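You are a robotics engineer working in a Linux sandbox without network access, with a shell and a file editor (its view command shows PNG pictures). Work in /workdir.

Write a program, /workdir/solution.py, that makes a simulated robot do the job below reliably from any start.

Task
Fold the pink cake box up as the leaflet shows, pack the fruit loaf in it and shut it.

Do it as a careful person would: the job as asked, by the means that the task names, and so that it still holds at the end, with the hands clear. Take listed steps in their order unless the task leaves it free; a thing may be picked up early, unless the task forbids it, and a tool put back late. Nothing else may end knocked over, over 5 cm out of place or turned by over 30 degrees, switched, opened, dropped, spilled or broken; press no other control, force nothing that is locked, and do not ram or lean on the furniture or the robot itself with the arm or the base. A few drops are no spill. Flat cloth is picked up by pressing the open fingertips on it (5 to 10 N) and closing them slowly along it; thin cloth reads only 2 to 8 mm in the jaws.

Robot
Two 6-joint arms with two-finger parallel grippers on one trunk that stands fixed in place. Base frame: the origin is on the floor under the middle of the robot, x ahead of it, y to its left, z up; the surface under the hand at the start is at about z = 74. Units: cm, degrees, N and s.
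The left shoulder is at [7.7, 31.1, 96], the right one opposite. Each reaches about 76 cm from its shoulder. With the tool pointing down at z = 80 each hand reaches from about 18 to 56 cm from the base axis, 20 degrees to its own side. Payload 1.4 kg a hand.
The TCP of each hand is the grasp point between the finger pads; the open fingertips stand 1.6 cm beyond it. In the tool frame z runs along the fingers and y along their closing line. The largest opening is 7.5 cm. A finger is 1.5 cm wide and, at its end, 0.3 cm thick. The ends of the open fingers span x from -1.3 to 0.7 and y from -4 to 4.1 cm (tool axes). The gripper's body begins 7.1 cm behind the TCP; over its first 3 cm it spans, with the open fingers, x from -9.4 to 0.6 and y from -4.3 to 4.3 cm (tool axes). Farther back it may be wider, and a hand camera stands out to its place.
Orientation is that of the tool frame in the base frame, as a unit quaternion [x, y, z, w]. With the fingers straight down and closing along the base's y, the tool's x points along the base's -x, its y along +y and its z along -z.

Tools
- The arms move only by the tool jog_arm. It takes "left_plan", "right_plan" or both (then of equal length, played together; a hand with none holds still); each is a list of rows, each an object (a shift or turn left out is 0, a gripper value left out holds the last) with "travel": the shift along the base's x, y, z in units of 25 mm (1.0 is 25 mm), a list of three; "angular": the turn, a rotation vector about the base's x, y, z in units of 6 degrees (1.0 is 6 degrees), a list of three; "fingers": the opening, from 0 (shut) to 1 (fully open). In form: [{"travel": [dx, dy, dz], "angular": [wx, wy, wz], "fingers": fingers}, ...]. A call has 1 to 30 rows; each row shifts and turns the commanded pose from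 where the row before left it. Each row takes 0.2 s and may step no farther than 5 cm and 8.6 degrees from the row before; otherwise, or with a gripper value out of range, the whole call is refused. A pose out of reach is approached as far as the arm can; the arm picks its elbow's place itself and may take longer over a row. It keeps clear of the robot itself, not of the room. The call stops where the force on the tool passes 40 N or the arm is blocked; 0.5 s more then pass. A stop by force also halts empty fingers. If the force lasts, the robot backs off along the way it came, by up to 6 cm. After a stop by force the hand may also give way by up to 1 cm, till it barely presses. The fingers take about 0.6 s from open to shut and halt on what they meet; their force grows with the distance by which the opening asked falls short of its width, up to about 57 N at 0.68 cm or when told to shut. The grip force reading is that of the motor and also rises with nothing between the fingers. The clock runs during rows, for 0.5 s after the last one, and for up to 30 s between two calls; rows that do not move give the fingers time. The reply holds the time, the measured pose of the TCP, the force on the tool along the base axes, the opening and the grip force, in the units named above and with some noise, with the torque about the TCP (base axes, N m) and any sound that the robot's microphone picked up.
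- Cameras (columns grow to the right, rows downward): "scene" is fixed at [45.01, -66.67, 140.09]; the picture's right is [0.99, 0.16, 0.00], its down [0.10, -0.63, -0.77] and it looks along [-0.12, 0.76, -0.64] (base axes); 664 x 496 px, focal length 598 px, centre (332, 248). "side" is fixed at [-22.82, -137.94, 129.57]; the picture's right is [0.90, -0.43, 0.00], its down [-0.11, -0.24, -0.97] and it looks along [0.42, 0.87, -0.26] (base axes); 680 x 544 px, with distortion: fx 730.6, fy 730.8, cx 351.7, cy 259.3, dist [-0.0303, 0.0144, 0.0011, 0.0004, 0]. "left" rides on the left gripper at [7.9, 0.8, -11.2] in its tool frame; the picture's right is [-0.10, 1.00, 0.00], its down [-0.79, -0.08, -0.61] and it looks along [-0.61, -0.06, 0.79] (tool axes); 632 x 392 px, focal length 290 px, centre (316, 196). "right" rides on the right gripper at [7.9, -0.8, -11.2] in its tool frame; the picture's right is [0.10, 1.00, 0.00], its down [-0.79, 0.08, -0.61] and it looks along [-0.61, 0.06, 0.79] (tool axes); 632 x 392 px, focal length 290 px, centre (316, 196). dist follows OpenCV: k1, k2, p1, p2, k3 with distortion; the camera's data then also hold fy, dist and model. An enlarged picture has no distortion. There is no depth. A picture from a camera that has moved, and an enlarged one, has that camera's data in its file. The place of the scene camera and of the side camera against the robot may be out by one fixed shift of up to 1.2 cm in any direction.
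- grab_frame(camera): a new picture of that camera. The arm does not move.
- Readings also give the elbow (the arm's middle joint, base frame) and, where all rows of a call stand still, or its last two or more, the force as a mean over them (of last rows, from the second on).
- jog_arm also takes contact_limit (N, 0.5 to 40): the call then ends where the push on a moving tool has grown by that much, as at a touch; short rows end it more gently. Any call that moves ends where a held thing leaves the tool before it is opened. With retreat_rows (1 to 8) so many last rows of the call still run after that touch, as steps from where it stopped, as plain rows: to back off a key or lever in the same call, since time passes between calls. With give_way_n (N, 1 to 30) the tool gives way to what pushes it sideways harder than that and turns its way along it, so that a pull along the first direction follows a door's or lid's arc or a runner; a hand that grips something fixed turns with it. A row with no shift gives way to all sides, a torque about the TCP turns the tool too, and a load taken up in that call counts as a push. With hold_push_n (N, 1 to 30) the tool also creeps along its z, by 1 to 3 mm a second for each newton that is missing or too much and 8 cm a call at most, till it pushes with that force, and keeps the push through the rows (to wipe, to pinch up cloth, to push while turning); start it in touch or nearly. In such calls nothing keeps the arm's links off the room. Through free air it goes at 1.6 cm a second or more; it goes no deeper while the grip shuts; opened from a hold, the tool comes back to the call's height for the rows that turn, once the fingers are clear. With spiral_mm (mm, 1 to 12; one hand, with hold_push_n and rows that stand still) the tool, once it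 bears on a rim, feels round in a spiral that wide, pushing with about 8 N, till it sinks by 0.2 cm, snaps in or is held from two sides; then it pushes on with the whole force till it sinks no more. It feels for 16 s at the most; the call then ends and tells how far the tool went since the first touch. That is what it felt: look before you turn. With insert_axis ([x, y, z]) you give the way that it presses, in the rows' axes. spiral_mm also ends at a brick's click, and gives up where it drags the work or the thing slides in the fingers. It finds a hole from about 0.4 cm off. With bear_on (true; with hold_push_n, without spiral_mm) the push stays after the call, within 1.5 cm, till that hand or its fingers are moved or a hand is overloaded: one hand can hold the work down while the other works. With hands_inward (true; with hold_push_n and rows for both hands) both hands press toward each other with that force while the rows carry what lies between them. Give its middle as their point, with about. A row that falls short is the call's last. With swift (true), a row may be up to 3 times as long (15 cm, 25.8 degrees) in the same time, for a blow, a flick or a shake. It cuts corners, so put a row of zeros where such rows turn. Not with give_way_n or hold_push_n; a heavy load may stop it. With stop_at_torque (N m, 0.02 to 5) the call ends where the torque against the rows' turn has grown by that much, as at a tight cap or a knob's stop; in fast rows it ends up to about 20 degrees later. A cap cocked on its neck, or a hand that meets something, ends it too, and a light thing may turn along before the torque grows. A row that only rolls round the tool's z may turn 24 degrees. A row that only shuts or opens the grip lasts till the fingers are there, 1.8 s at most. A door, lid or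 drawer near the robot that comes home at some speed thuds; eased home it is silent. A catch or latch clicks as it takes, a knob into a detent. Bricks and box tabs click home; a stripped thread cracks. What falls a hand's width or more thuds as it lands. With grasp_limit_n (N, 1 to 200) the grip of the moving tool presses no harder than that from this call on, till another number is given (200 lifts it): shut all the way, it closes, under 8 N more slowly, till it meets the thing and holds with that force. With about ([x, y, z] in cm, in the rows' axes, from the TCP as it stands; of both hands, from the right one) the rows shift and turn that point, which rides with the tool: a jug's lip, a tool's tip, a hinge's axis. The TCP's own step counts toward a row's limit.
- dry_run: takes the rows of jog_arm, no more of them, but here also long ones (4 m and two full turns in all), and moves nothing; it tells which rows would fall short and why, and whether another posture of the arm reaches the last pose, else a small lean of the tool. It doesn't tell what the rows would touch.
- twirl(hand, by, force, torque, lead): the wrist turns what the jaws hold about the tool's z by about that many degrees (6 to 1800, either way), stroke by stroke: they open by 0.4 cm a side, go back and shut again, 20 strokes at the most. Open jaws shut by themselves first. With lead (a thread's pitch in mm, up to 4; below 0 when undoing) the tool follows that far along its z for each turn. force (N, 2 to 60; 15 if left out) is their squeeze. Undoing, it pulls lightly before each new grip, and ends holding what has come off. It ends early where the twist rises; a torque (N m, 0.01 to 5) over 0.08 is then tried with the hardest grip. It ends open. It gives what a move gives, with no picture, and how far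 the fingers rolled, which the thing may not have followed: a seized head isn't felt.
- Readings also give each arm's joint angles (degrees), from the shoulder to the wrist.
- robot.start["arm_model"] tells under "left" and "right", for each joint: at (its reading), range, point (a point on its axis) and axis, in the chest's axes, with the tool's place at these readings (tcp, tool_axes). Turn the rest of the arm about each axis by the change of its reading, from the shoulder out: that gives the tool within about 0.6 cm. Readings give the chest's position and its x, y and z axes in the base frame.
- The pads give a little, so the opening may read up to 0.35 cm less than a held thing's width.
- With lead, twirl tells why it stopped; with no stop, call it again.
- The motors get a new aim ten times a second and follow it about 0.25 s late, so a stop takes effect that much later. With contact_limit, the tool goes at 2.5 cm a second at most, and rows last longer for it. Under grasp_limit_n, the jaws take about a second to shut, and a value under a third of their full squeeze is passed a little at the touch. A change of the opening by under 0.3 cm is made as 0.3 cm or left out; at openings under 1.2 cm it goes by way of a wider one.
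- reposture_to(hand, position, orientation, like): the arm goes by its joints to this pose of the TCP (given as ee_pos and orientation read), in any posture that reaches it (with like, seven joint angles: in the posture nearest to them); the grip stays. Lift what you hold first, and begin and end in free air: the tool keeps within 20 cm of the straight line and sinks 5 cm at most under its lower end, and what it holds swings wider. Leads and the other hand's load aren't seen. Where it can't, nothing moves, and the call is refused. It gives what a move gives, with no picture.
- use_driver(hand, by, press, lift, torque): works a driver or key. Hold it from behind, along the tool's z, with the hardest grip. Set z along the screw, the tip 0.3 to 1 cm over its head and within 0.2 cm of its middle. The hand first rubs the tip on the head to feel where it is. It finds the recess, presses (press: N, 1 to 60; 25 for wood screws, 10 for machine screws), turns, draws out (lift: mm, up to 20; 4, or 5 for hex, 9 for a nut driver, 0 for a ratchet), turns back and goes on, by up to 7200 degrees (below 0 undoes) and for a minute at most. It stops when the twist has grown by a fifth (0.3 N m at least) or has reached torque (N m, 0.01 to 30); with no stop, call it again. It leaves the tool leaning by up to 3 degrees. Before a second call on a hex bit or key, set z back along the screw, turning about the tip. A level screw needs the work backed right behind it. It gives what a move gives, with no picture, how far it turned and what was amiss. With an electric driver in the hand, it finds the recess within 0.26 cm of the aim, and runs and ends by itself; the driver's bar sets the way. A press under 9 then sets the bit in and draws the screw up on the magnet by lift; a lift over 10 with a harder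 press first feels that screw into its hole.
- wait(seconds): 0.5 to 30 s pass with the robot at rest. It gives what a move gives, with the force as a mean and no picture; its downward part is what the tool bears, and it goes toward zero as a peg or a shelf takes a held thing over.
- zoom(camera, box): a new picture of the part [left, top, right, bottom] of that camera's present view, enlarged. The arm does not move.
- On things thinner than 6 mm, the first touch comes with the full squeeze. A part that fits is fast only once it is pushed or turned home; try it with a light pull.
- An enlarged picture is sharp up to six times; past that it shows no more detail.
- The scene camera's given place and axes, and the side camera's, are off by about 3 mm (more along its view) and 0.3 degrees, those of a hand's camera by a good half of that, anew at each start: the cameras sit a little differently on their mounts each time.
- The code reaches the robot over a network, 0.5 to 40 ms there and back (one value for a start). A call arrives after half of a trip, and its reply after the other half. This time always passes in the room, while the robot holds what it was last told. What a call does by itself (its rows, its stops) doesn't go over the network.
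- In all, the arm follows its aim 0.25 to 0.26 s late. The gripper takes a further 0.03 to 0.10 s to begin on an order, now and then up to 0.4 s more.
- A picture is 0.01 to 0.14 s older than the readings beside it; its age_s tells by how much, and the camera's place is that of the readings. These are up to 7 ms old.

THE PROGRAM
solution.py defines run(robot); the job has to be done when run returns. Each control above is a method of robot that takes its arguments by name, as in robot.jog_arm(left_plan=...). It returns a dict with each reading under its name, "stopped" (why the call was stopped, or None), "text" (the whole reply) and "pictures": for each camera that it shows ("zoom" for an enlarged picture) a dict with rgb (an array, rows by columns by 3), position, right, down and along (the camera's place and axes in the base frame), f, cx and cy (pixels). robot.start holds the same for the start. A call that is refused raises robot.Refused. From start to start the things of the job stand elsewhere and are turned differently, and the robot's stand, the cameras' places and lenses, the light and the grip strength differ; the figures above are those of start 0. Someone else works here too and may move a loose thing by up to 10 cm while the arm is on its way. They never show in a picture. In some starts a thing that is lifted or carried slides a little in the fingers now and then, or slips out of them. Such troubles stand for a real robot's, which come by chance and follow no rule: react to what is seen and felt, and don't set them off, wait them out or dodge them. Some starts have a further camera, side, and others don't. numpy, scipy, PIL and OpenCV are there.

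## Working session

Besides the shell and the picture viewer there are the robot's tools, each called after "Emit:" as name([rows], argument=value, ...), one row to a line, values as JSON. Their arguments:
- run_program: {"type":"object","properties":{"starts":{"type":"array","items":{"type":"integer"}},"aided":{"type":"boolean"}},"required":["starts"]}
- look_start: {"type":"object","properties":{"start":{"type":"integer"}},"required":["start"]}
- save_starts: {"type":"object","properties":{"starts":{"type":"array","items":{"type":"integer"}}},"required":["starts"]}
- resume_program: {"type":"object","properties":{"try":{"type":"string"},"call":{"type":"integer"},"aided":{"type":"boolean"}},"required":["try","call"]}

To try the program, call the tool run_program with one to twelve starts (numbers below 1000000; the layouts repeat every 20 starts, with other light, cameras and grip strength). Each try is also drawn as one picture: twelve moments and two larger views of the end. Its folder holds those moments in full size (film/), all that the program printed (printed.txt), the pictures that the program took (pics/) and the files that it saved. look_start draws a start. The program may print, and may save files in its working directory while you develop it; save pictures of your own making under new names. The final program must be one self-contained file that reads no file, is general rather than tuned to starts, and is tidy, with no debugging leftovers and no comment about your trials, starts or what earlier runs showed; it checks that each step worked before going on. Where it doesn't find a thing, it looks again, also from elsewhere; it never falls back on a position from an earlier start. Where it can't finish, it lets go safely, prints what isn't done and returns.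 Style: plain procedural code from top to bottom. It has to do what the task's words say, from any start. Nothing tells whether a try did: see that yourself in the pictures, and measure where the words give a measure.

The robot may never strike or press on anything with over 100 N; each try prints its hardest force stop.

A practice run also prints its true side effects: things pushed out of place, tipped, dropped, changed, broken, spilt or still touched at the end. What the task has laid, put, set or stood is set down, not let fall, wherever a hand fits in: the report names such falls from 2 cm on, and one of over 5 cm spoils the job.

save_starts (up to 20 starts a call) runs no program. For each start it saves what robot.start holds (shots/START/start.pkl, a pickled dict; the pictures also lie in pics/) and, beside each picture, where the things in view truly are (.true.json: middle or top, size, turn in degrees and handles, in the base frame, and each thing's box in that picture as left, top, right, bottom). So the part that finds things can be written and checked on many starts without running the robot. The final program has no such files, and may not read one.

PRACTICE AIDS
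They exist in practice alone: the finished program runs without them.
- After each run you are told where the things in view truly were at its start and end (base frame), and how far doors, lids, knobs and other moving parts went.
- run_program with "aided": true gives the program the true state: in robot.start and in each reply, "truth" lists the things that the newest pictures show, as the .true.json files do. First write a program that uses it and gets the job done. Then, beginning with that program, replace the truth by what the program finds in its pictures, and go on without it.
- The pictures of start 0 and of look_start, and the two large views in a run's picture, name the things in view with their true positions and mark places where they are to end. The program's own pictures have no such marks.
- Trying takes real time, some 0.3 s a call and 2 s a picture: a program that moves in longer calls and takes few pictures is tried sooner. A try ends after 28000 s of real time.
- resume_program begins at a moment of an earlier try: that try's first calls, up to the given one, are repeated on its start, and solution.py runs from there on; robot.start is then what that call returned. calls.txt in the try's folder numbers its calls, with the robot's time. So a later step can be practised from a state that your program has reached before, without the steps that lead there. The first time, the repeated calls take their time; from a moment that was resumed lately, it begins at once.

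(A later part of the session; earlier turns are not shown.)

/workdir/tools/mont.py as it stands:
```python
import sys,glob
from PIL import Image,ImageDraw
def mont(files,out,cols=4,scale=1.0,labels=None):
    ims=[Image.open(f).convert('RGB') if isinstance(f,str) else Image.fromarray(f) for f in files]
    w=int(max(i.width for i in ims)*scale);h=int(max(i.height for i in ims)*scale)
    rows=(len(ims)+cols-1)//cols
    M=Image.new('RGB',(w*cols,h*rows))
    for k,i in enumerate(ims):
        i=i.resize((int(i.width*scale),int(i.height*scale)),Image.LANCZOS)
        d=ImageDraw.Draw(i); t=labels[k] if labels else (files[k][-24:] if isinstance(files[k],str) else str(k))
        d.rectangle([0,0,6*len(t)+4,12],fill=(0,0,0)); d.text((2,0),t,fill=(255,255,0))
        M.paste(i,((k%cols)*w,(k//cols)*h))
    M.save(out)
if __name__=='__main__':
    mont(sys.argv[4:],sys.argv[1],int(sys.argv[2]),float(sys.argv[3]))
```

View /workdir/v/a.png

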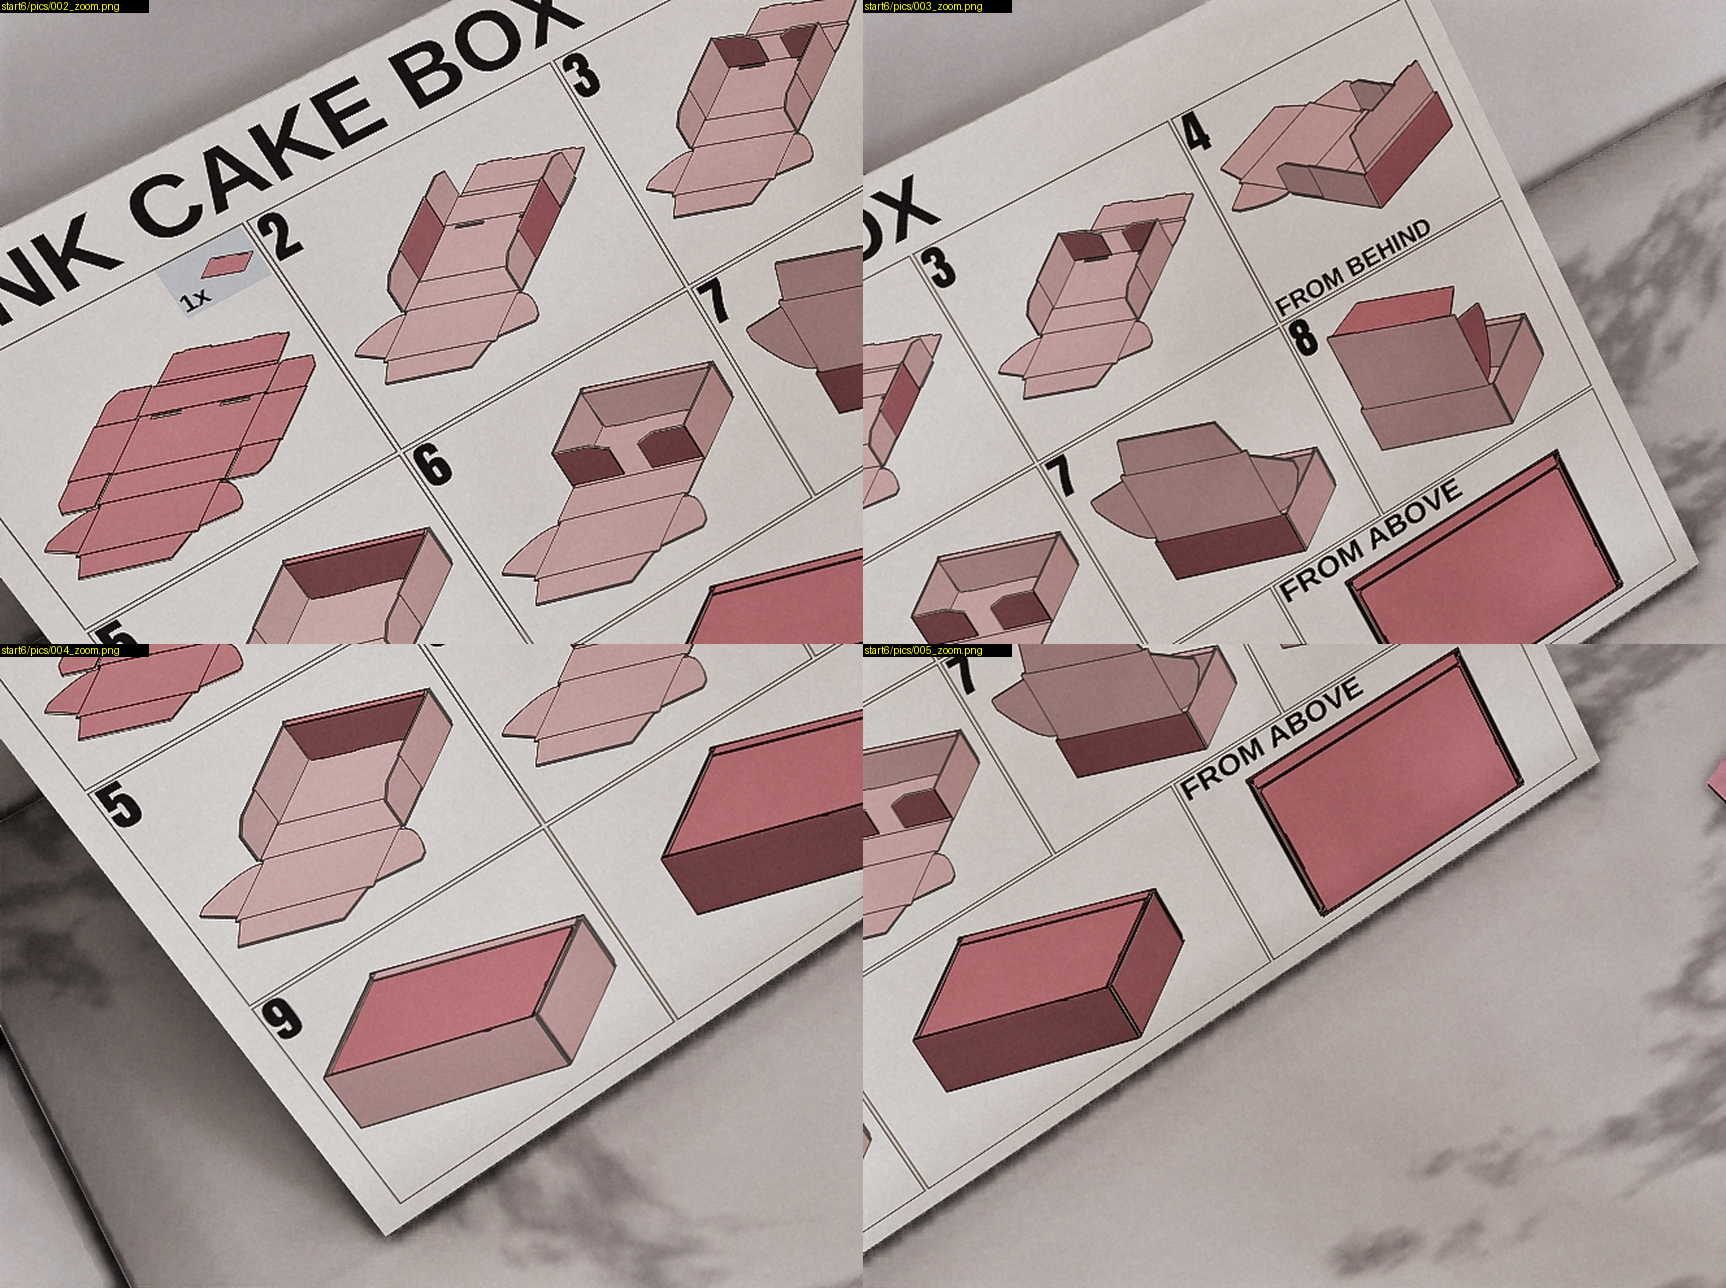

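```bash
cd /workdir; python3 - <<'E'
import json,pickle,glob,numpy as np,collections
A=collections.defaultdict(lambda: collections.defaultdict(list))
for s in range(20):
    T={}
    for f in glob.glob(f'shots/{s}/pics/*.true.json'):
        for t in json.load(open(f))['things']: T[t['name']]=t
    b=T['pink cake box']
    c=np.array(b['centre'])
    # refine yaw
    P=[(np.array(T[n]['centre'])-c) for n in ('pink cake box lid',) if n in T]
    a=np.radians(b['yaw'])
    R=np.array([[np.cos(a),np.sin(a),0],[-np.sin(a),np.cos(a),0],[0,0,1]])
    for n,t in T.items():
        if 'pivot' in t:
            A[n]['c'].append(R@(t['centre']-c));A[n]['p'].append(R@(t['pivot']-c));A[n]['a'].append(R@t['axis'])
            if 'handles' in t:A[n]['h'].append(R@(t['handles'][0]-c))
            A[n]['so']=[t['shut_open']]
    if s in(1,6):print(list(T))
np.set_printoptions(precision=2,suppress=True)
for n,d in sorted(A.items()):
    print(n[14:],len(d['c']),{k:np.mean(v,0) for k,v in d.items()})
E
cat > solution.py <<'E'
import time
def run(robot):
    t=time.time()
    r=robot.jog_arm(right_plan=[{'travel':[0,-1.5,0]}]*8,left_plan=[{'travel':[0,1,0]}]*8)
    print(time.time()-t,r['text'],r.keys(),r['pictures'].keys())
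    t=time.time()
    r=robot.wait(seconds=0.5)
    print(time.time()-t,r['text'],r.keys(),r['pictures'].keys(), r.get('truth'))
    t=time.time()
    r=robot.dry_run(right_plan=[{'travel':[30,0,0]}])
    print(time.time()-t,r['text'],r.keys())
    t=time.time()
    r=robot.grab_frame(camera='scene')
    print(time.time()-t,r['text'],r.keys(),r['pictures'].keys(), r.get('truth'))
    import numpy as np
    p=r['pictures']['scene']
    def pr(x):
        d=np.array(x)-p['position']; z=d@p['along']; return p['cx']+p['f']*(d@p['right'])/z,p['cy']+p['f']*(d@p['down'])/z
    b=[t for t in r['truth'] if t['name']=='pink cake box'][0]
    u,v=pr(b['centre'])
    robot.zoom(camera='scene',box=[u-130,v-100,u+150,v+100])
    robot.zoom(camera='scene',box=[u-130,v-70,u+10,v+50])
    robot.zoom(camera='scene',box=[u+30,v-70,u+170,v+50])
    print([a for a in dir(robot) if not a.startswith('_')])
E
```

```text
['pink cake box', 'fruit loaf', 'pink cake box inside', 'pink cake box lid', 'pink cake box back wall', 'pink cake box right lid wing', 'pink cake box right front ear', 'pink cake box lid flap', 'pink cake box right back ear', 'pink cake box inner wall', 'pink cake box left lid wing', 'pink cake box wall top', 'pink cake box front wall', 'pink cake box left back ear', 'pink cake box right side', 'pink cake box left side']
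['pink cake box', 'fruit loaf', 'pink cake box inside', 'pink cake box right front ear', 'pink cake box right side', 'pink cake box left front ear', 'pink cake box left side', 'pink cake box front wall', 'pink cake box wall top', 'pink cake box right back ear', 'pink cake box inner wall', 'pink cake box left back ear', 'pink cake box back wall', 'pink cake box right lid wing', 'pink cake box left lid wing', 'pink cake box lid']
back wall 20 {'c': array([0.01, 7.83, 0.  ]), 'p': array([0.01, 5.17, 0.  ]), 'a': array([1., 0., 0.]), 'so': array([90.,  0.])}
front wall 20 {'c': array([ 0.01, -7.82,  0.  ]), 'p': array([ 0.01, -5.16,  0.  ]), 'a': array([-1., -0.,  0.]), 'so': array([90.,  0.])}
inner wall 20 {'c': array([  0.02, -13.77,   0.  ]), 'p': array([  0.  , -11.13,   0.  ]), 'a': array([-1., -0.,  0.]), 'h': array([  0.02, -15.57,   0.  ]), 'so': array([90.,  0.])}
left back ear 18 {'c': array([-10.3 ,   7.76,   0.  ]), 'p': array([-10.38,   4.81,   0.  ]), 'a': array([1., 0., 0.]), 'h': array([-9.25, 10.01,  0.  ]), 'so': array([90.,  0.])}
left front ear 16 {'c': array([-10.28,  -7.75,   0.  ]), 'p': array([-10.37,  -4.82,   0.  ]), 'a': array([-1., -0.,  0.]), 'h': array([ -9.23, -10.03,   0.  ]), 'so': array([90.,  0.])}
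left lid wing 17 {'c': array([-9.01, 15.35,  0.  ]), 'p': array([-7.22, 15.12,  0.  ]), 'a': array([-0.,  1.,  0.]), 'h': array([-10.92,  16.68,   0.  ]), 'so': array([90.,  0.])}
left side 19 {'c': array([-10.31,  -0.01,   0.  ]), 'p': array([-7.65, -0.01,  0.  ]), 'a': array([-0.,  1.,  0.]), 'so': array([90.,  0.])}
lid 20 {'c': array([-0.02, 15.12,  0.  ]), 'p': array([-0.  , 10.46,  0.  ]), 'a': array([1., 0., 0.]), 'so': array([90.,  0.])}
lid flap 12 {'c': array([ 0.01, 21.95,  0.  ]), 'p': array([ 0.02, 19.78,  0.  ]), 'a': array([ 1., -0.,  0.]), 'h': array([-0.  , 23.49,  0.  ]), 'so': array([90.,  0.])}
right back ear 20 {'c': array([10.29,  7.78,  0.  ]), 'p': array([10.37,  4.83,  0.  ]), 'a': array([1., 0., 0.]), 'h': array([ 9.87, 10.03,  0.  ]), 'so': array([90.,  0.])}
right front ear 17 {'c': array([10.32, -7.74,  0.  ]), 'p': array([10.38, -4.82,  0.  ]), 'a': array([-1., -0.,  0.]), 'h': array([  9.89, -10.02,   0.  ]), 'so': array([90.,  0.])}
right lid wing 19 {'c': array([ 8.99, 15.36,  0.  ]), 'p': array([ 7.2 , 15.14,  0.  ]), 'a': array([ 0., -1.,  0.]), 'h': array([10.89, 16.72,  0.  ]), 'so': array([90.,  0.])}
right side 20 {'c': array([10.31,  0.01,  0.  ]), 'p': array([7.65, 0.01, 0.  ]), 'a': array([ 0., -1.,  0.]), 'so': array([90.,  0.])}
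wall top 20 {'c': array([  0.02, -10.81,   0.  ]), 'p': array([  0.02, -10.45,   0.  ]), 'a': array([-1., -0.,  0.]), 'so': array([90.,  0.])}
```

Emit:
run_program(starts=[2], aided=true)

```text
start 2: the program ran to its end; ended at 3 s after 7 calls; force stops 0; side effects: none; picture: runs/003_start2/film.png
truly, at the start (base frame, cm): pink cake box middle [42.2, 16.2, 74.1], turned -52.0 degrees; fruit loaf middle [34.4, -3.3, 75.5], turned -133.0 degrees; pink cake box inside top [42.4, 16.3, 74.3], turned -52.0 degrees; pink cake box inner wall middle [31.4, 7.7, 74.1], turned to -0.0 degrees (shut 90.0, open 0.0); pink cake box wall top middle [33.7, 9.5, 74.1], turned to -0.0 degrees (shut 90.0, open 0.0); pink cake box front wall middle [36.1, 11.4, 74.1], turned to -0.0 degrees (shut 90.0, open 0.0); pink cake box right front ear middle [42.5, 3.3, 74.1], turned to -0.0 degrees (shut 90.0, open 0.0); pink cake box left side middle [35.9, 24.3, 74.1], turned to -0.0 degrees (shut 90.0, open 0.0); pink cake box left front ear middle [29.8, 19.5, 74.1], turned to -0.0 degrees (shut 90.0, open 0.0); pink cake box left back ear middle [42.0, 29.1, 74.1], turned to 0.0 degrees (shut 90.0, open 0.0); pink cake box right side middle [48.6, 8.1, 74.1], turned to -0.0 degrees (shut 90.0, open 0.0); pink cake box back wall middle [48.4, 21.0, 74.1], turned to -0.0 degrees (shut 90.0, open 0.0); pink cake box left lid wing middle [48.8, 32.7, 74.1], turned to 0.0 degrees (shut 90.0, open 0.0); pink cake box lid middle [54.1, 25.5, 74.1], turned to -0.0 degrees (shut 90.0, open 0.0); pink cake box right back ear middle [54.7, 12.9, 74.1], turned to 0.0 degrees (shut 90.0, open 0.0); pink cake box lid flap middle [59.5, 29.7, 74.1], turned to -0.0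 degrees (shut 90.0, open 0.0)
truly, at the end (base frame, cm): pink cake box middle [42.2, 16.2, 74.1], turned -52.0 degrees; fruit loaf middle [34.4, -3.3, 75.5], turned -133.0 degrees; pink cake box inside top [42.4, 16.3, 74.3], turned -52.0 degrees; pink cake box left back ear middle [42.0, 29.1, 74.1], turned to 0.0 degrees (shut 90.0, open 0.0); pink cake box left side middle [35.9, 24.3, 74.1], turned to -0.0 degrees (shut 90.0, open 0.0); pink cake box left lid wing middle [48.8, 32.7, 74.1], turned to 0.0 degrees (shut 90.0, open 0.0); pink cake box left front ear middle [29.8, 19.5, 74.1], turned to -0.0 degrees (shut 90.0, open 0.0); cake box leaflet middle [62.1, 58.4, 87.3], turned -107.0 degrees; pink cake box back wall middle [48.4, 21.0, 74.1], turned to -0.0 degrees (shut 90.0, open 0.0); pink cake box lid middle [54.1, 25.5, 74.1], turned to -0.0 degrees (shut 90.0, open 0.0); pink cake box lid flap middle [59.5, 29.7, 74.1], turned to -0.0 degrees (shut 90.0, open 0.0); pink cake box right front ear middle [42.5, 3.3, 74.1], turned to -0.0 degrees (shut 90.0, open 0.0); pink cake box front wall middle [36.1, 11.4, 74.1], turned to -0.0 degrees (shut 90.0, open 0.0); pink cake box inner wall middle [31.4, 7.7, 74.1], turned to -0.0 degrees (shut 90.0, open 0.0)
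truly, parts that move: pink cake box inner wall turns from 90 (shut) to 0 (open) degrees: -0 at the start, -0 to -0 on the way, -0 at the end; pink cake box wall top turns from 90 (shut) to 0 (open) degrees: -0 at the start, -0 to -0 on the way, -0 at the end; pink cake box front wall turns from 90 (shut) to 0 (open) degrees: -0 at the start, -0 to -0 on the way, -0 at the end; pink cake box right front ear turns from 90 (shut) to 0 (open) degrees: -0 at the start, -0 to -0 on the way, -0 at the end; pink cake box left side turns from 90 (shut) to 0 (open) degrees: -0 at the start, -0 to -0 on the way, -0 at the end; pink cake box left front ear turns from 90 (shut) to 0 (open) degrees: -0 at the start, -0 to -0 on the way, -0 at the end; pink cake box left back ear turns from 90 (shut) to 0 (open) degrees: 0 at the start, 0 to 0 on the way, 0 at the end; pink cake box right side turns from 90 (shut) to 0 (open) degrees: -0 at the start, -0 to -0 on the way, -0 at the end
16.2, 74.1], 'size': [15.3, 10.3, 0.3], 'yaw': -52.0, 'tilt': 0, 'foot_top_z': [74.0, 74.3]}, {'name': 'fruit loaf', 'centre': [34.4, -3.3, 75.5], 'size': [11.0, 5.1, 3.0], 'yaw': -133.0, 'tilt': 0, 'foot_top_z': [74.0, 77.0]}, {'name': 'pink cake box inside', 'top': [42.4, 16.3, 74.3], 'size': [12.6, 6.6], 'yaw': -52.0}, {'name': 'pink cake box left back ear', 'centre': [42.0, 29.1, 74.1], 'handles': [[44.4, 29.6, 74.1]], 'moves': 'turns', 'axis': [0.62, -0.79, 0.0], 'pivot': [39.6, 27.3, 74.1], 'now': 0.0, 'shut_open': [90.0, 0.0]}, {'name': 'pink cake box left side', 'centre': [35.9, 24.3, 74.1], 'moves': 'turns', 'axis': [0.79, 0.62, 0.0], 'pivot': [37.5, 22.2, 74.1], 'now': -0.0, 'shut_open': [90.0, 0.0]}, {'name': 'pink cake box left lid wing', 'centre': [48.8, 32.7, 74.1], 'handles': [[48.6, 35.1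, 74.1]], 'moves': 'turns', 'axis': [0.79, 0.62, 0.0], 'pivot': [49.7, 31.2, 74.1], 'now': 0.0, 'shut_open': [90.0, 0.0]}, {'name': 'pink cake box left front ear', 'centre': [29.8, 19.5, 74.1], 'handles': [[28.6, 17.3, 74.1]], 'moves': 'turns', 'axis': [-0.62, 0.79, 0.0], 'pivot': [32.0, 21.4, 74.1], 'now': -0.0, 'shut_open': [90.0, 0.0]}, {'name': 'cake box leaflet', 'centre': [62.1, 58.4, 87.3], 'size': [42.0, 19.3, 26.5], 'yaw': -107.0, 'tilt': 0, 'foot_top_z': [74.0, 100.5]}, {'name': 'pink cake box back wall', 'centre': [48.4, 21.0, 74.1], 'moves': 'turns', 'axis': [0.62, -0.79, 0.0], 'pivot': [46.3, 19.4, 74.1], 'now': -0.0, 'shut_open': [90.0, 0.0]}, {'name': 'pink cake box lid', 'centre': [54.1, 25.5, 74.1], 'moves': 'turns', 'axis': [0.62, -0.79, 0.0], 'pivot': [50.5, 22.6, 74.1], 'now': -0.0, 'shut_open': [90.0, 0.0]}, {'name': 'pink cake box lid flap', 'centre': [59.5, 29.7, 74.1], 'handles': [[60.7, 30.7, 74.1]], 'moves': 'turns', 'axis': [0.62, -0.79, 0.0], 'pivot': [57.8, 28.4, 74.1], 'now': -0.0, 'shut_open': [90.0, 0.0]}, {'name': 'pink cake box right front ear', 'centre': [42.5, 3.3, 74.1], 'handles': [[40.5, 2.2, 74.1]], 'moves': 'turns', 'axis': [-0.62, 0.79, 0.0], 'pivot': [44.8, 5.1, 74.1], 'now': -0.0, 'shut_open': [90.0, 0.0]}, {'name': 'pink cake box front wall', 'centre': [36.1, 11.4, 74.1], 'moves': 'turns', 'axis': [-0.62, 0.79, 0.0], 'pivot': [38.2, 13.0, 74.1], 'now': -0.0, 'shut_open': [90.0, 0.0]}, {'name': 'pink cake box inner wall', 'centre': [31.4, 7.7, 74.1], 'handles': [[30.0, 6.6, 74.1]], 'moves': 'turns', 'axis': [-0.62, 0.79, 0.0], 'pivot': [33.5, 9.3, 74.1], 'now': -0.0, 'shut_open': [90.0, 0.0]}]
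['Refused', 'start']
```

```bash
cd /workdir; cut -c1-420 runs/003_start2/printed.txt | grep -v -e torque -e elbow -e chest; ls runs/003_start2/pics; python3 tools/mont.py v/a.png 2 1.3 runs/003_start2/pics/*zoom.png
```

```text
1.3945326805114746 clock: 2.2
left_ee_pos: [30.24, 45.15, 101.66]
left_orientation: [-0.008, 1.0, 0.004, 0.006]
left_force: [-4.6, -2.5, -2.9]
left_width: 7.49
left_gripper_force: 0.0
left_joint angles: [-27.9, 11.3, 0.0, 83.6, 84.2, 90.2, -27.0]
right_ee_pos: [27.17, -31.56, 94.99]
right_orientation: [0.011, 1.0, -0.005, -0.005]
right_force: [3.6, 1.0, 1.6]
right_width: 7.49
right_gripper_force: 0.0
right_joint angles: [-3.3, -2.4, 0.0, 114.0, 69.0, 90.6, -2.0]
left joints allow a turn about the tool's z of: [90.0, -150.0]
right joints allow a turn about the tool's z of: [130.0, -120.0]
0.5982863903045654 clock: 3.2
left_ee_pos: [30.29, 45.27, 101.75]
left_orientation: [0.0, 1.0, 0.005, 0.007]
left_force: [-3.6, -2.7, -2.7]
left_mean force: [-3.68, -2.88, -3.25]
left_width: 7.49
left_gripper_force: 0.2
left_joint angles: [-27.9, 11.3, 0.0, 83.4, 84.2, 90.2, -27.9]
right_ee_pos: [27.17, -31.73, 94.96]
right_orientation: [-0.004, 1.0, -0.004, -0.005]
right_force: [3.4, 1.0, 1.3]
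right_mean force: [3.87, 0.56, 1.52]
right_width: 7.49
right_gripper_force: 0.0
right_joint angles: [-3.4, -2.4, 0.0, 114.0, 69.0, 90.6, -3.9]
0.12178730964660645 right hand would fall short: row 1 (row 1: joint 4 at its end (1 is at the shoulder); short by 54.3 cm and 0.0 degrees; no clear posture reaches the last pose from here) dict_keys(['stopped', 'text', 'right hand would fall short', 'truth', 'pictures'])
0.5768606662750244 taken dict_keys(['stopped', 'text', 'taken', 'truth', 'pictures']) dict_keys(['scene']) [{'name': 'pink cake box', 'centre': [42.2, 16.2, 74.1], 'size': [15.3, 10.3, 0.3], 'yaw': -52.0, 'tilt': 0, 'foot_top_z': [74.0, 74.3]}, {'name': 'fruit loaf', 'centre': [34.4, -3.3, 75.5], 'size': [11.0, 5.1, 3.0], 'yaw': -133.0, 'tilt': 0, 'foot_top_z': [74.0, 77.0]}, {'name': 'pink cake box inside', 'top': [
['Refused', 'start']
000_left.json
000_left.png
000_right.json
000_right.png
000_scene.json
000_scene.png
000_side.json
000_side.png
004_scene.json
004_scene.png
005_zoom.json
005_zoom.png
006_zoom.json
006_zoom.png
007_zoom.json
007_zoom.png
```

View /workdir/v/a.png

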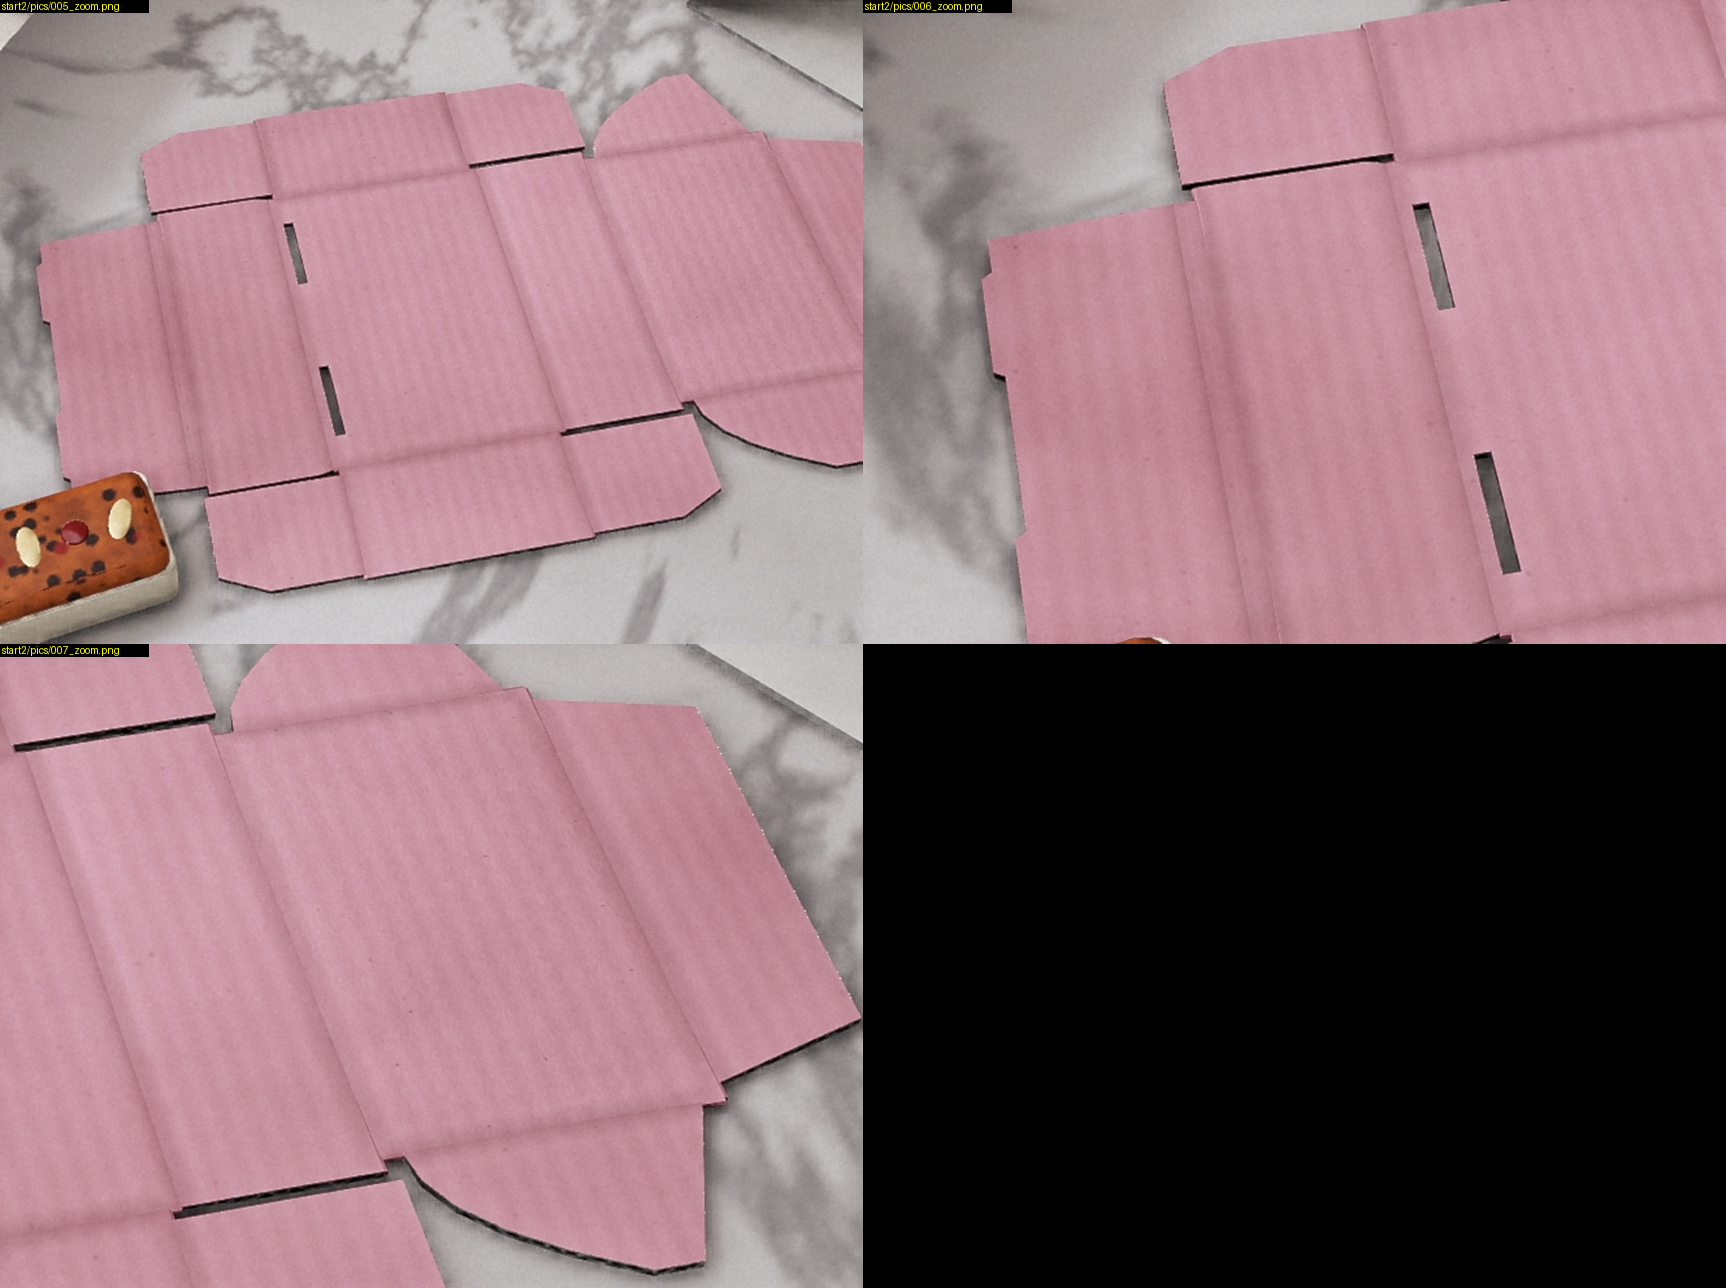

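```bash
cd /workdir; cat > tools/rect.py <<'E'
import json,cv2,numpy as np,sys
def cam(f):
    c=json.load(open(f+'.json')); c={k:(np.array(v) if isinstance(v,list) else v) for k,v in c.items()}
    c['rgb']=cv2.imread(f+'.png')[:,:,::-1].copy(); return c
def proj(c,P):
    d=np.asarray(P)-c['position']; z=d@c['along']
    return np.stack([c['cx']+c['f']*(d@c['right'])/z,c['cy']+c['f']*(d@c['down'])/z],-1)
E
python3 - <<'E'
import sys;sys.path.insert(0,'tools')
from rect import *
S=36
xs=np.arange(-19,27,1/S);ys=np.arange(-15,15,1/S)
Y,X=np.meshgrid(xs,ys)
a=np.radians(-52.0)
P=np.stack([42.2+np.cos(a)*X-np.sin(a)*Y,16.2+np.sin(a)*X+np.cos(a)*Y,74.27+0*X],-1)
out=None
for n in ['005','006','007']:
    c=cam(f'runs/003_start2/pics/{n}_zoom'); uv=proj(c,P).astype(np.float32)-0.5
    im=cv2.remap(c['rgb'],uv[...,0],uv[...,1],cv2.INTER_CUBIC)
    m=(uv[...,0]>2)&(uv[...,0]<660)&(uv[...,1]>2)&(uv[...,1]<492)
    if out is None: out=im
    else: out[m]=im[m]
cv2.imwrite('v/rect_raw.png',out[:,:,::-1])
for x in range(-18,27,2):
    u=int((x+19)*S); out[::4,u]=(0,0,255); cv2.putText(out,str(x),(u+2,12),0,0.45,(0,0,255),1)
for y in range(-14,15,2):
    u=int((y+15)*S); out[u,::4]=(0,0,255); cv2.putText(out,str(y),(2,u-2),0,0.45,(0,0,255),1)
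cv2.imwrite('v/a.png',out[:,:,::-1])
E
cat > solution.py <<'E'
import numpy as np
from scipy.spatial.transform import Rotation as Rot
def run(robot):
    def z(cam,P,s):
        p=robot.start['pictures'][cam]
        d=np.array(P)-p['position']; zz=d@p['along']; u,v=p['cx']+p['f']*(d@p['right'])/zz,p['cy']+p['f']*(d@p['down'])/zz
        h=s*p['f']/zz
        robot.zoom(camera=cam,box=[u-h*1.25,v-h,u+h*1.25,v+h])
    r=robot.jog_arm(right_plan=[{'travel':[0.3,-0.5,-0.5]}]*8)
    for k,(ang,f) in enumerate([(0,1),(0,0),(6.5,0),(0,1),(6.5,1),(0,0)]):
        r=robot.jog_arm(right_plan=[{'angular':[0,0,-ang/7],'fingers':f}]*7+[{}]*3)
        P=np.array(r['right_ee_pos'])+[0,0,6]
        print(r['right_ee_pos'],r['right_orientation'],r['right_width'])
        z('side',P,11)
        if k<2: robot.grab_frame(camera='right')
E
```

```text
(no output)
```

Emit:
run_program(starts=[0])

```text
start 0: the program ran to its end; ended at 18 s after 15 calls; force stops 0; side effects: none; picture: runs/004_start0/film.png
truly, at the start (base frame, cm): pink cake box middle [44.7, 6.9, 74.1], turned -161.0 degrees; fruit loaf middle [41.9, -23.2, 75.5], turned -143.0 degrees; pink cake box inside top [44.7, 6.8, 74.3], turned -161.0 degrees; pink cake box right lid wing middle [41.2, -10.5, 74.1], turned to 0.0 degrees (shut 90.0, open 0.0); pink cake box right back ear middle [37.5, -3.8, 74.1], turned to 0.0 degrees (shut 90.0, open 0.0); pink cake box lid flap middle [51.8, -13.8, 74.1], turned to -0.0 degrees (shut 90.0, open 0.0); pink cake box lid middle [49.6, -7.4, 74.1], turned to -0.0 degrees (shut 90.0, open 0.0); pink cake box right side middle [34.9, 3.6, 74.1], turned to -0.0 degrees (shut 90.0, open 0.0); pink cake box back wall middle [47.2, -0.5, 74.1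], turned to -0.0 degrees (shut 90.0, open 0.0); pink cake box inner wall middle [40.2, 19.9, 74.1], turned to 0.0 degrees (shut 90.0, open 0.0); pink cake box left lid wing middle [58.2, -4.7, 74.1], turned to 0.0 degrees (shut 90.0, open 0.0); pink cake box right front ear middle [32.4, 10.9, 74.1], turned to -0.0 degrees (shut 90.0, open 0.0); pink cake box wall top middle [41.2, 17.1, 74.1], turned to -0.0 degrees (shut 90.0, open 0.0); cake box leaflet middle [71.5, 38.3, 87.3], turned -76.0 degrees; pink cake box left back ear middle [56.9, 2.9, 74.1], turned to 0.0 degrees (shut 90.0, open 0.0); pink cake box front wall middle [42.1, 14.3, 74.1], turned to -0.0 degrees (shut 90.0, open 0.0)
truly, at the end (base frame, cm): pink cake box middle [44.7, 6.9, 74.1], turned -161.0 degrees; fruit loaf middle [41.9, -23.2, 75.5], turned -143.0 degrees; pink cake box inside top [44.7, 6.8, 74.3], turned -161.0 degrees; pink cake box right lid wing middle [41.2, -10.5, 74.1], turned to 0.0 degrees (shut 90.0, open 0.0); pink cake box lid flap middle [51.8, -13.8, 74.1], turned to -0.0 degrees (shut 90.0, open 0.0); pink cake box lid middle [49.6, -7.4, 74.1], turned to -0.0 degrees (shut 90.0, open 0.0); pink cake box right back ear middle [37.5, -3.8, 74.1], turned to 0.0 degrees (shut 90.0, open 0.0); pink cake box back wall middle [47.2, -0.5, 74.1], turned to -0.0 degrees (shut 90.0, open 0.0); pink cake box left lid wing middle [58.2, -4.7, 74.1], turned to 0.0 degrees (shut 90.0, open 0.0); pink cake box inner wall middle [40.2, 19.9, 74.1], turned to 0.0 degrees (shut 90.0, open 0.0); pink cake box right side middle [34.9, 3.6, 74.1], turned to -0.0 degrees (shut 90.0, open 0.0); pink cake box wall top middle [41.2, 17.1, 74.1], turned to -0.0 degrees (shut 90.0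, open 0.0); cake box leaflet middle [71.5, 38.3, 87.3], turned -76.0 degrees; pink cake box left back ear middle [56.9, 2.9, 74.1], turned to 0.0 degrees (shut 90.0, open 0.0); pink cake box front wall middle [42.1, 14.3, 74.1], turned to -0.0 degrees (shut 90.0, open 0.0); pink cake box left front ear middle [51.9, 17.6, 74.1], turned to -0.0 degrees (shut 90.0, open 0.0)
truly, parts that move: pink cake box right lid wing turns from 90 (shut) to 0 (open) degrees: 0 at the start, 0 to 0 on the way, 0 at the end; pink cake box right back ear turns from 90 (shut) to 0 (open) degrees: 0 at the start, 0 to 0 on the way, 0 at the end; pink cake box lid flap turns from 90 (shut) to 0 (open) degrees: -0 at the start, -0 to -0 on the way, -0 at the end; pink cake box lid turns from 90 (shut) to 0 (open) degrees: -0 at the start, -0 to -0 on the way, -0 at the end; pink cake box right side turns from 90 (shut) to 0 (open) degrees: -0 at the start, -0 to -0 on the way, -0 at the end; pink cake box back wall turns from 90 (shut) to 0 (open) degrees: -0 at the start, -0 to -0 on the way, -0 at the end; pink cake box inner wall turns from 90 (shut) to 0 (open) degrees: 0 at the start, 0 to 0 on the way, 0 at the end; pink cake box left lid wing turns from 90 (shut) to 0 (open) degrees: 0 at the start, 0 to 0 on the way, 0 at the end
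[39.46, -30.92, 89.75] [0.0, 1.0, -0.001, 0.008] 7.49
[39.48, -30.94, 89.72] [0.0, 1.0, -0.002, 0.009] 0.0
[39.48, -30.94, 89.12] [0.316, 0.949, -0.002, -0.001] 0.0
[39.4, -30.91, 88.86] [0.319, 0.948, -0.002, -0.001] 7.49
[39.25, -30.84, 88.27] [0.614, 0.789, -0.009, -0.011] 7.49
[39.27, -30.84, 88.27] [0.617, 0.787, -0.009, -0.009] 0.0
```

View /workdir/v/a.png

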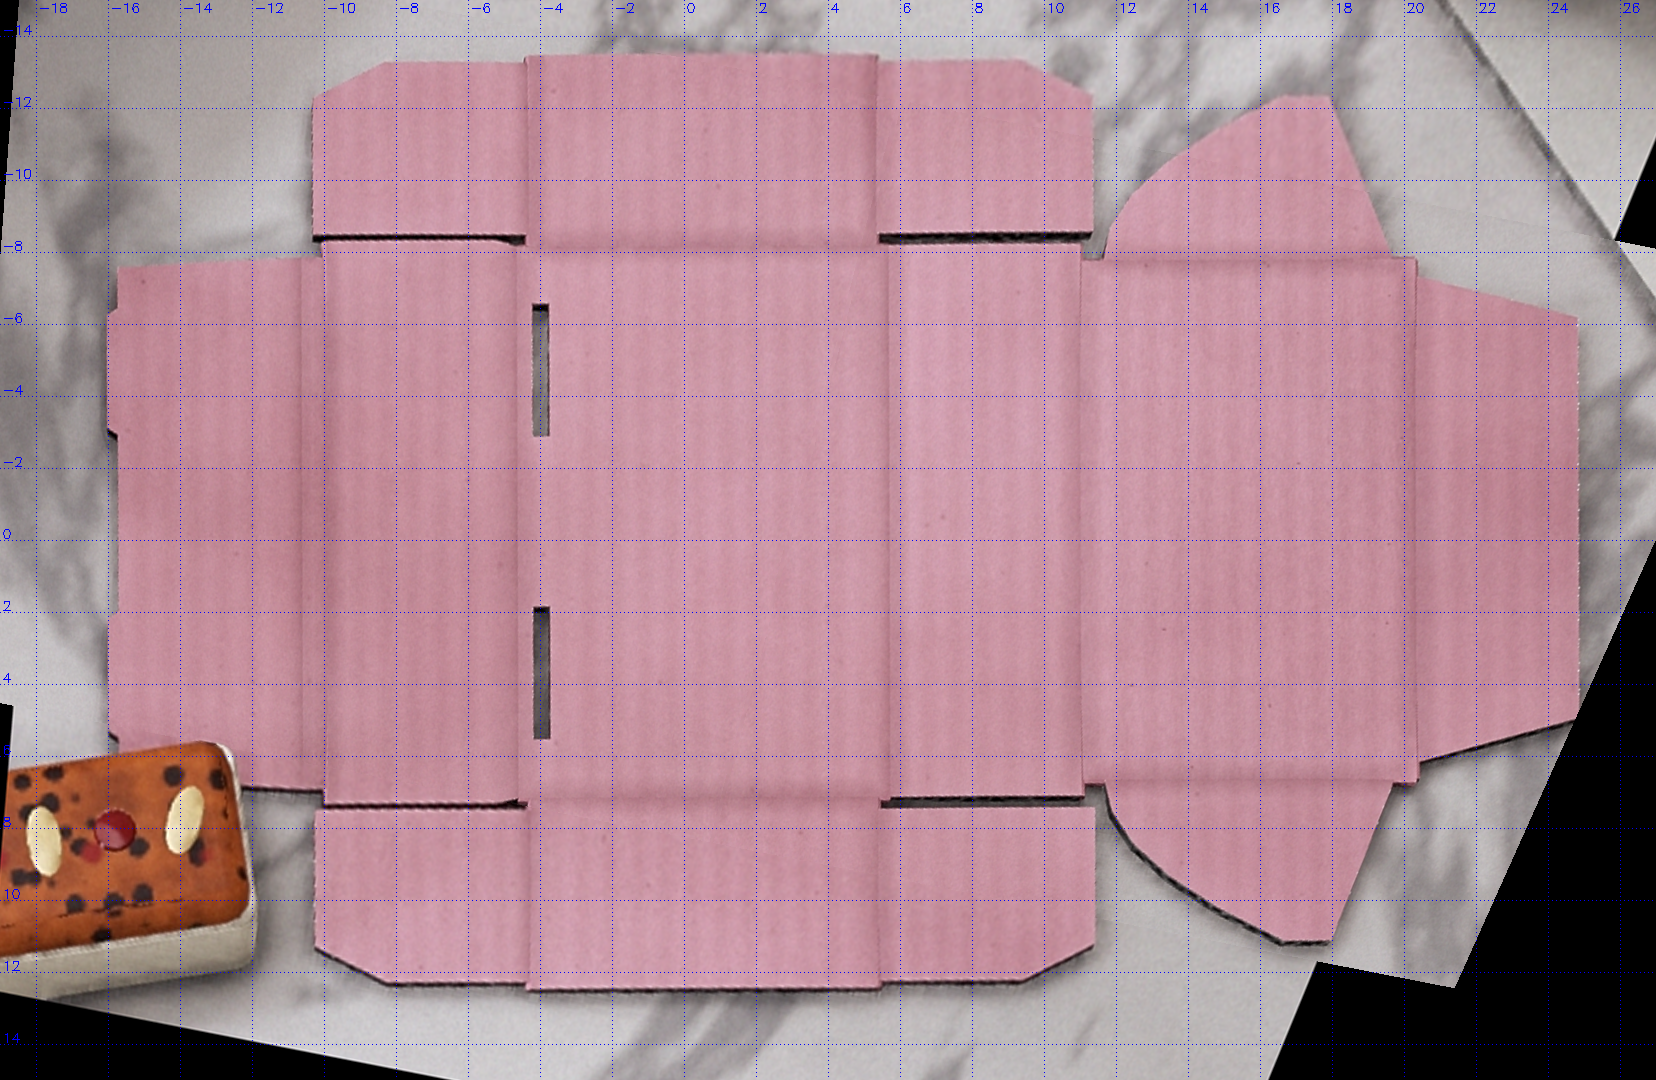

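```bash
cd /workdir; ls runs/004_start0/pics/*.png | tr '\n' ' '; python3 tools/mont.py v/a.png 3 0.95 runs/004_start0/pics/*zoom.png;  python3 tools/mont.py v/b.png 2 1.3 runs/004_start0/pics/00[1-9]_right.png
```

```text
runs/004_start0/pics/000_left.png runs/004_start0/pics/000_right.png runs/004_start0/pics/000_scene.png runs/004_start0/pics/000_side.png runs/004_start0/pics/003_zoom.png runs/004_start0/pics/004_right.png runs/004_start0/pics/007_zoom.png runs/004_start0/pics/008_right.png runs/004_start0/pics/010_zoom.png runs/004_start0/pics/013_zoom.png runs/004_start0/pics/015_zoom.png runs/004_start0/pics/018_zoom.png 
```

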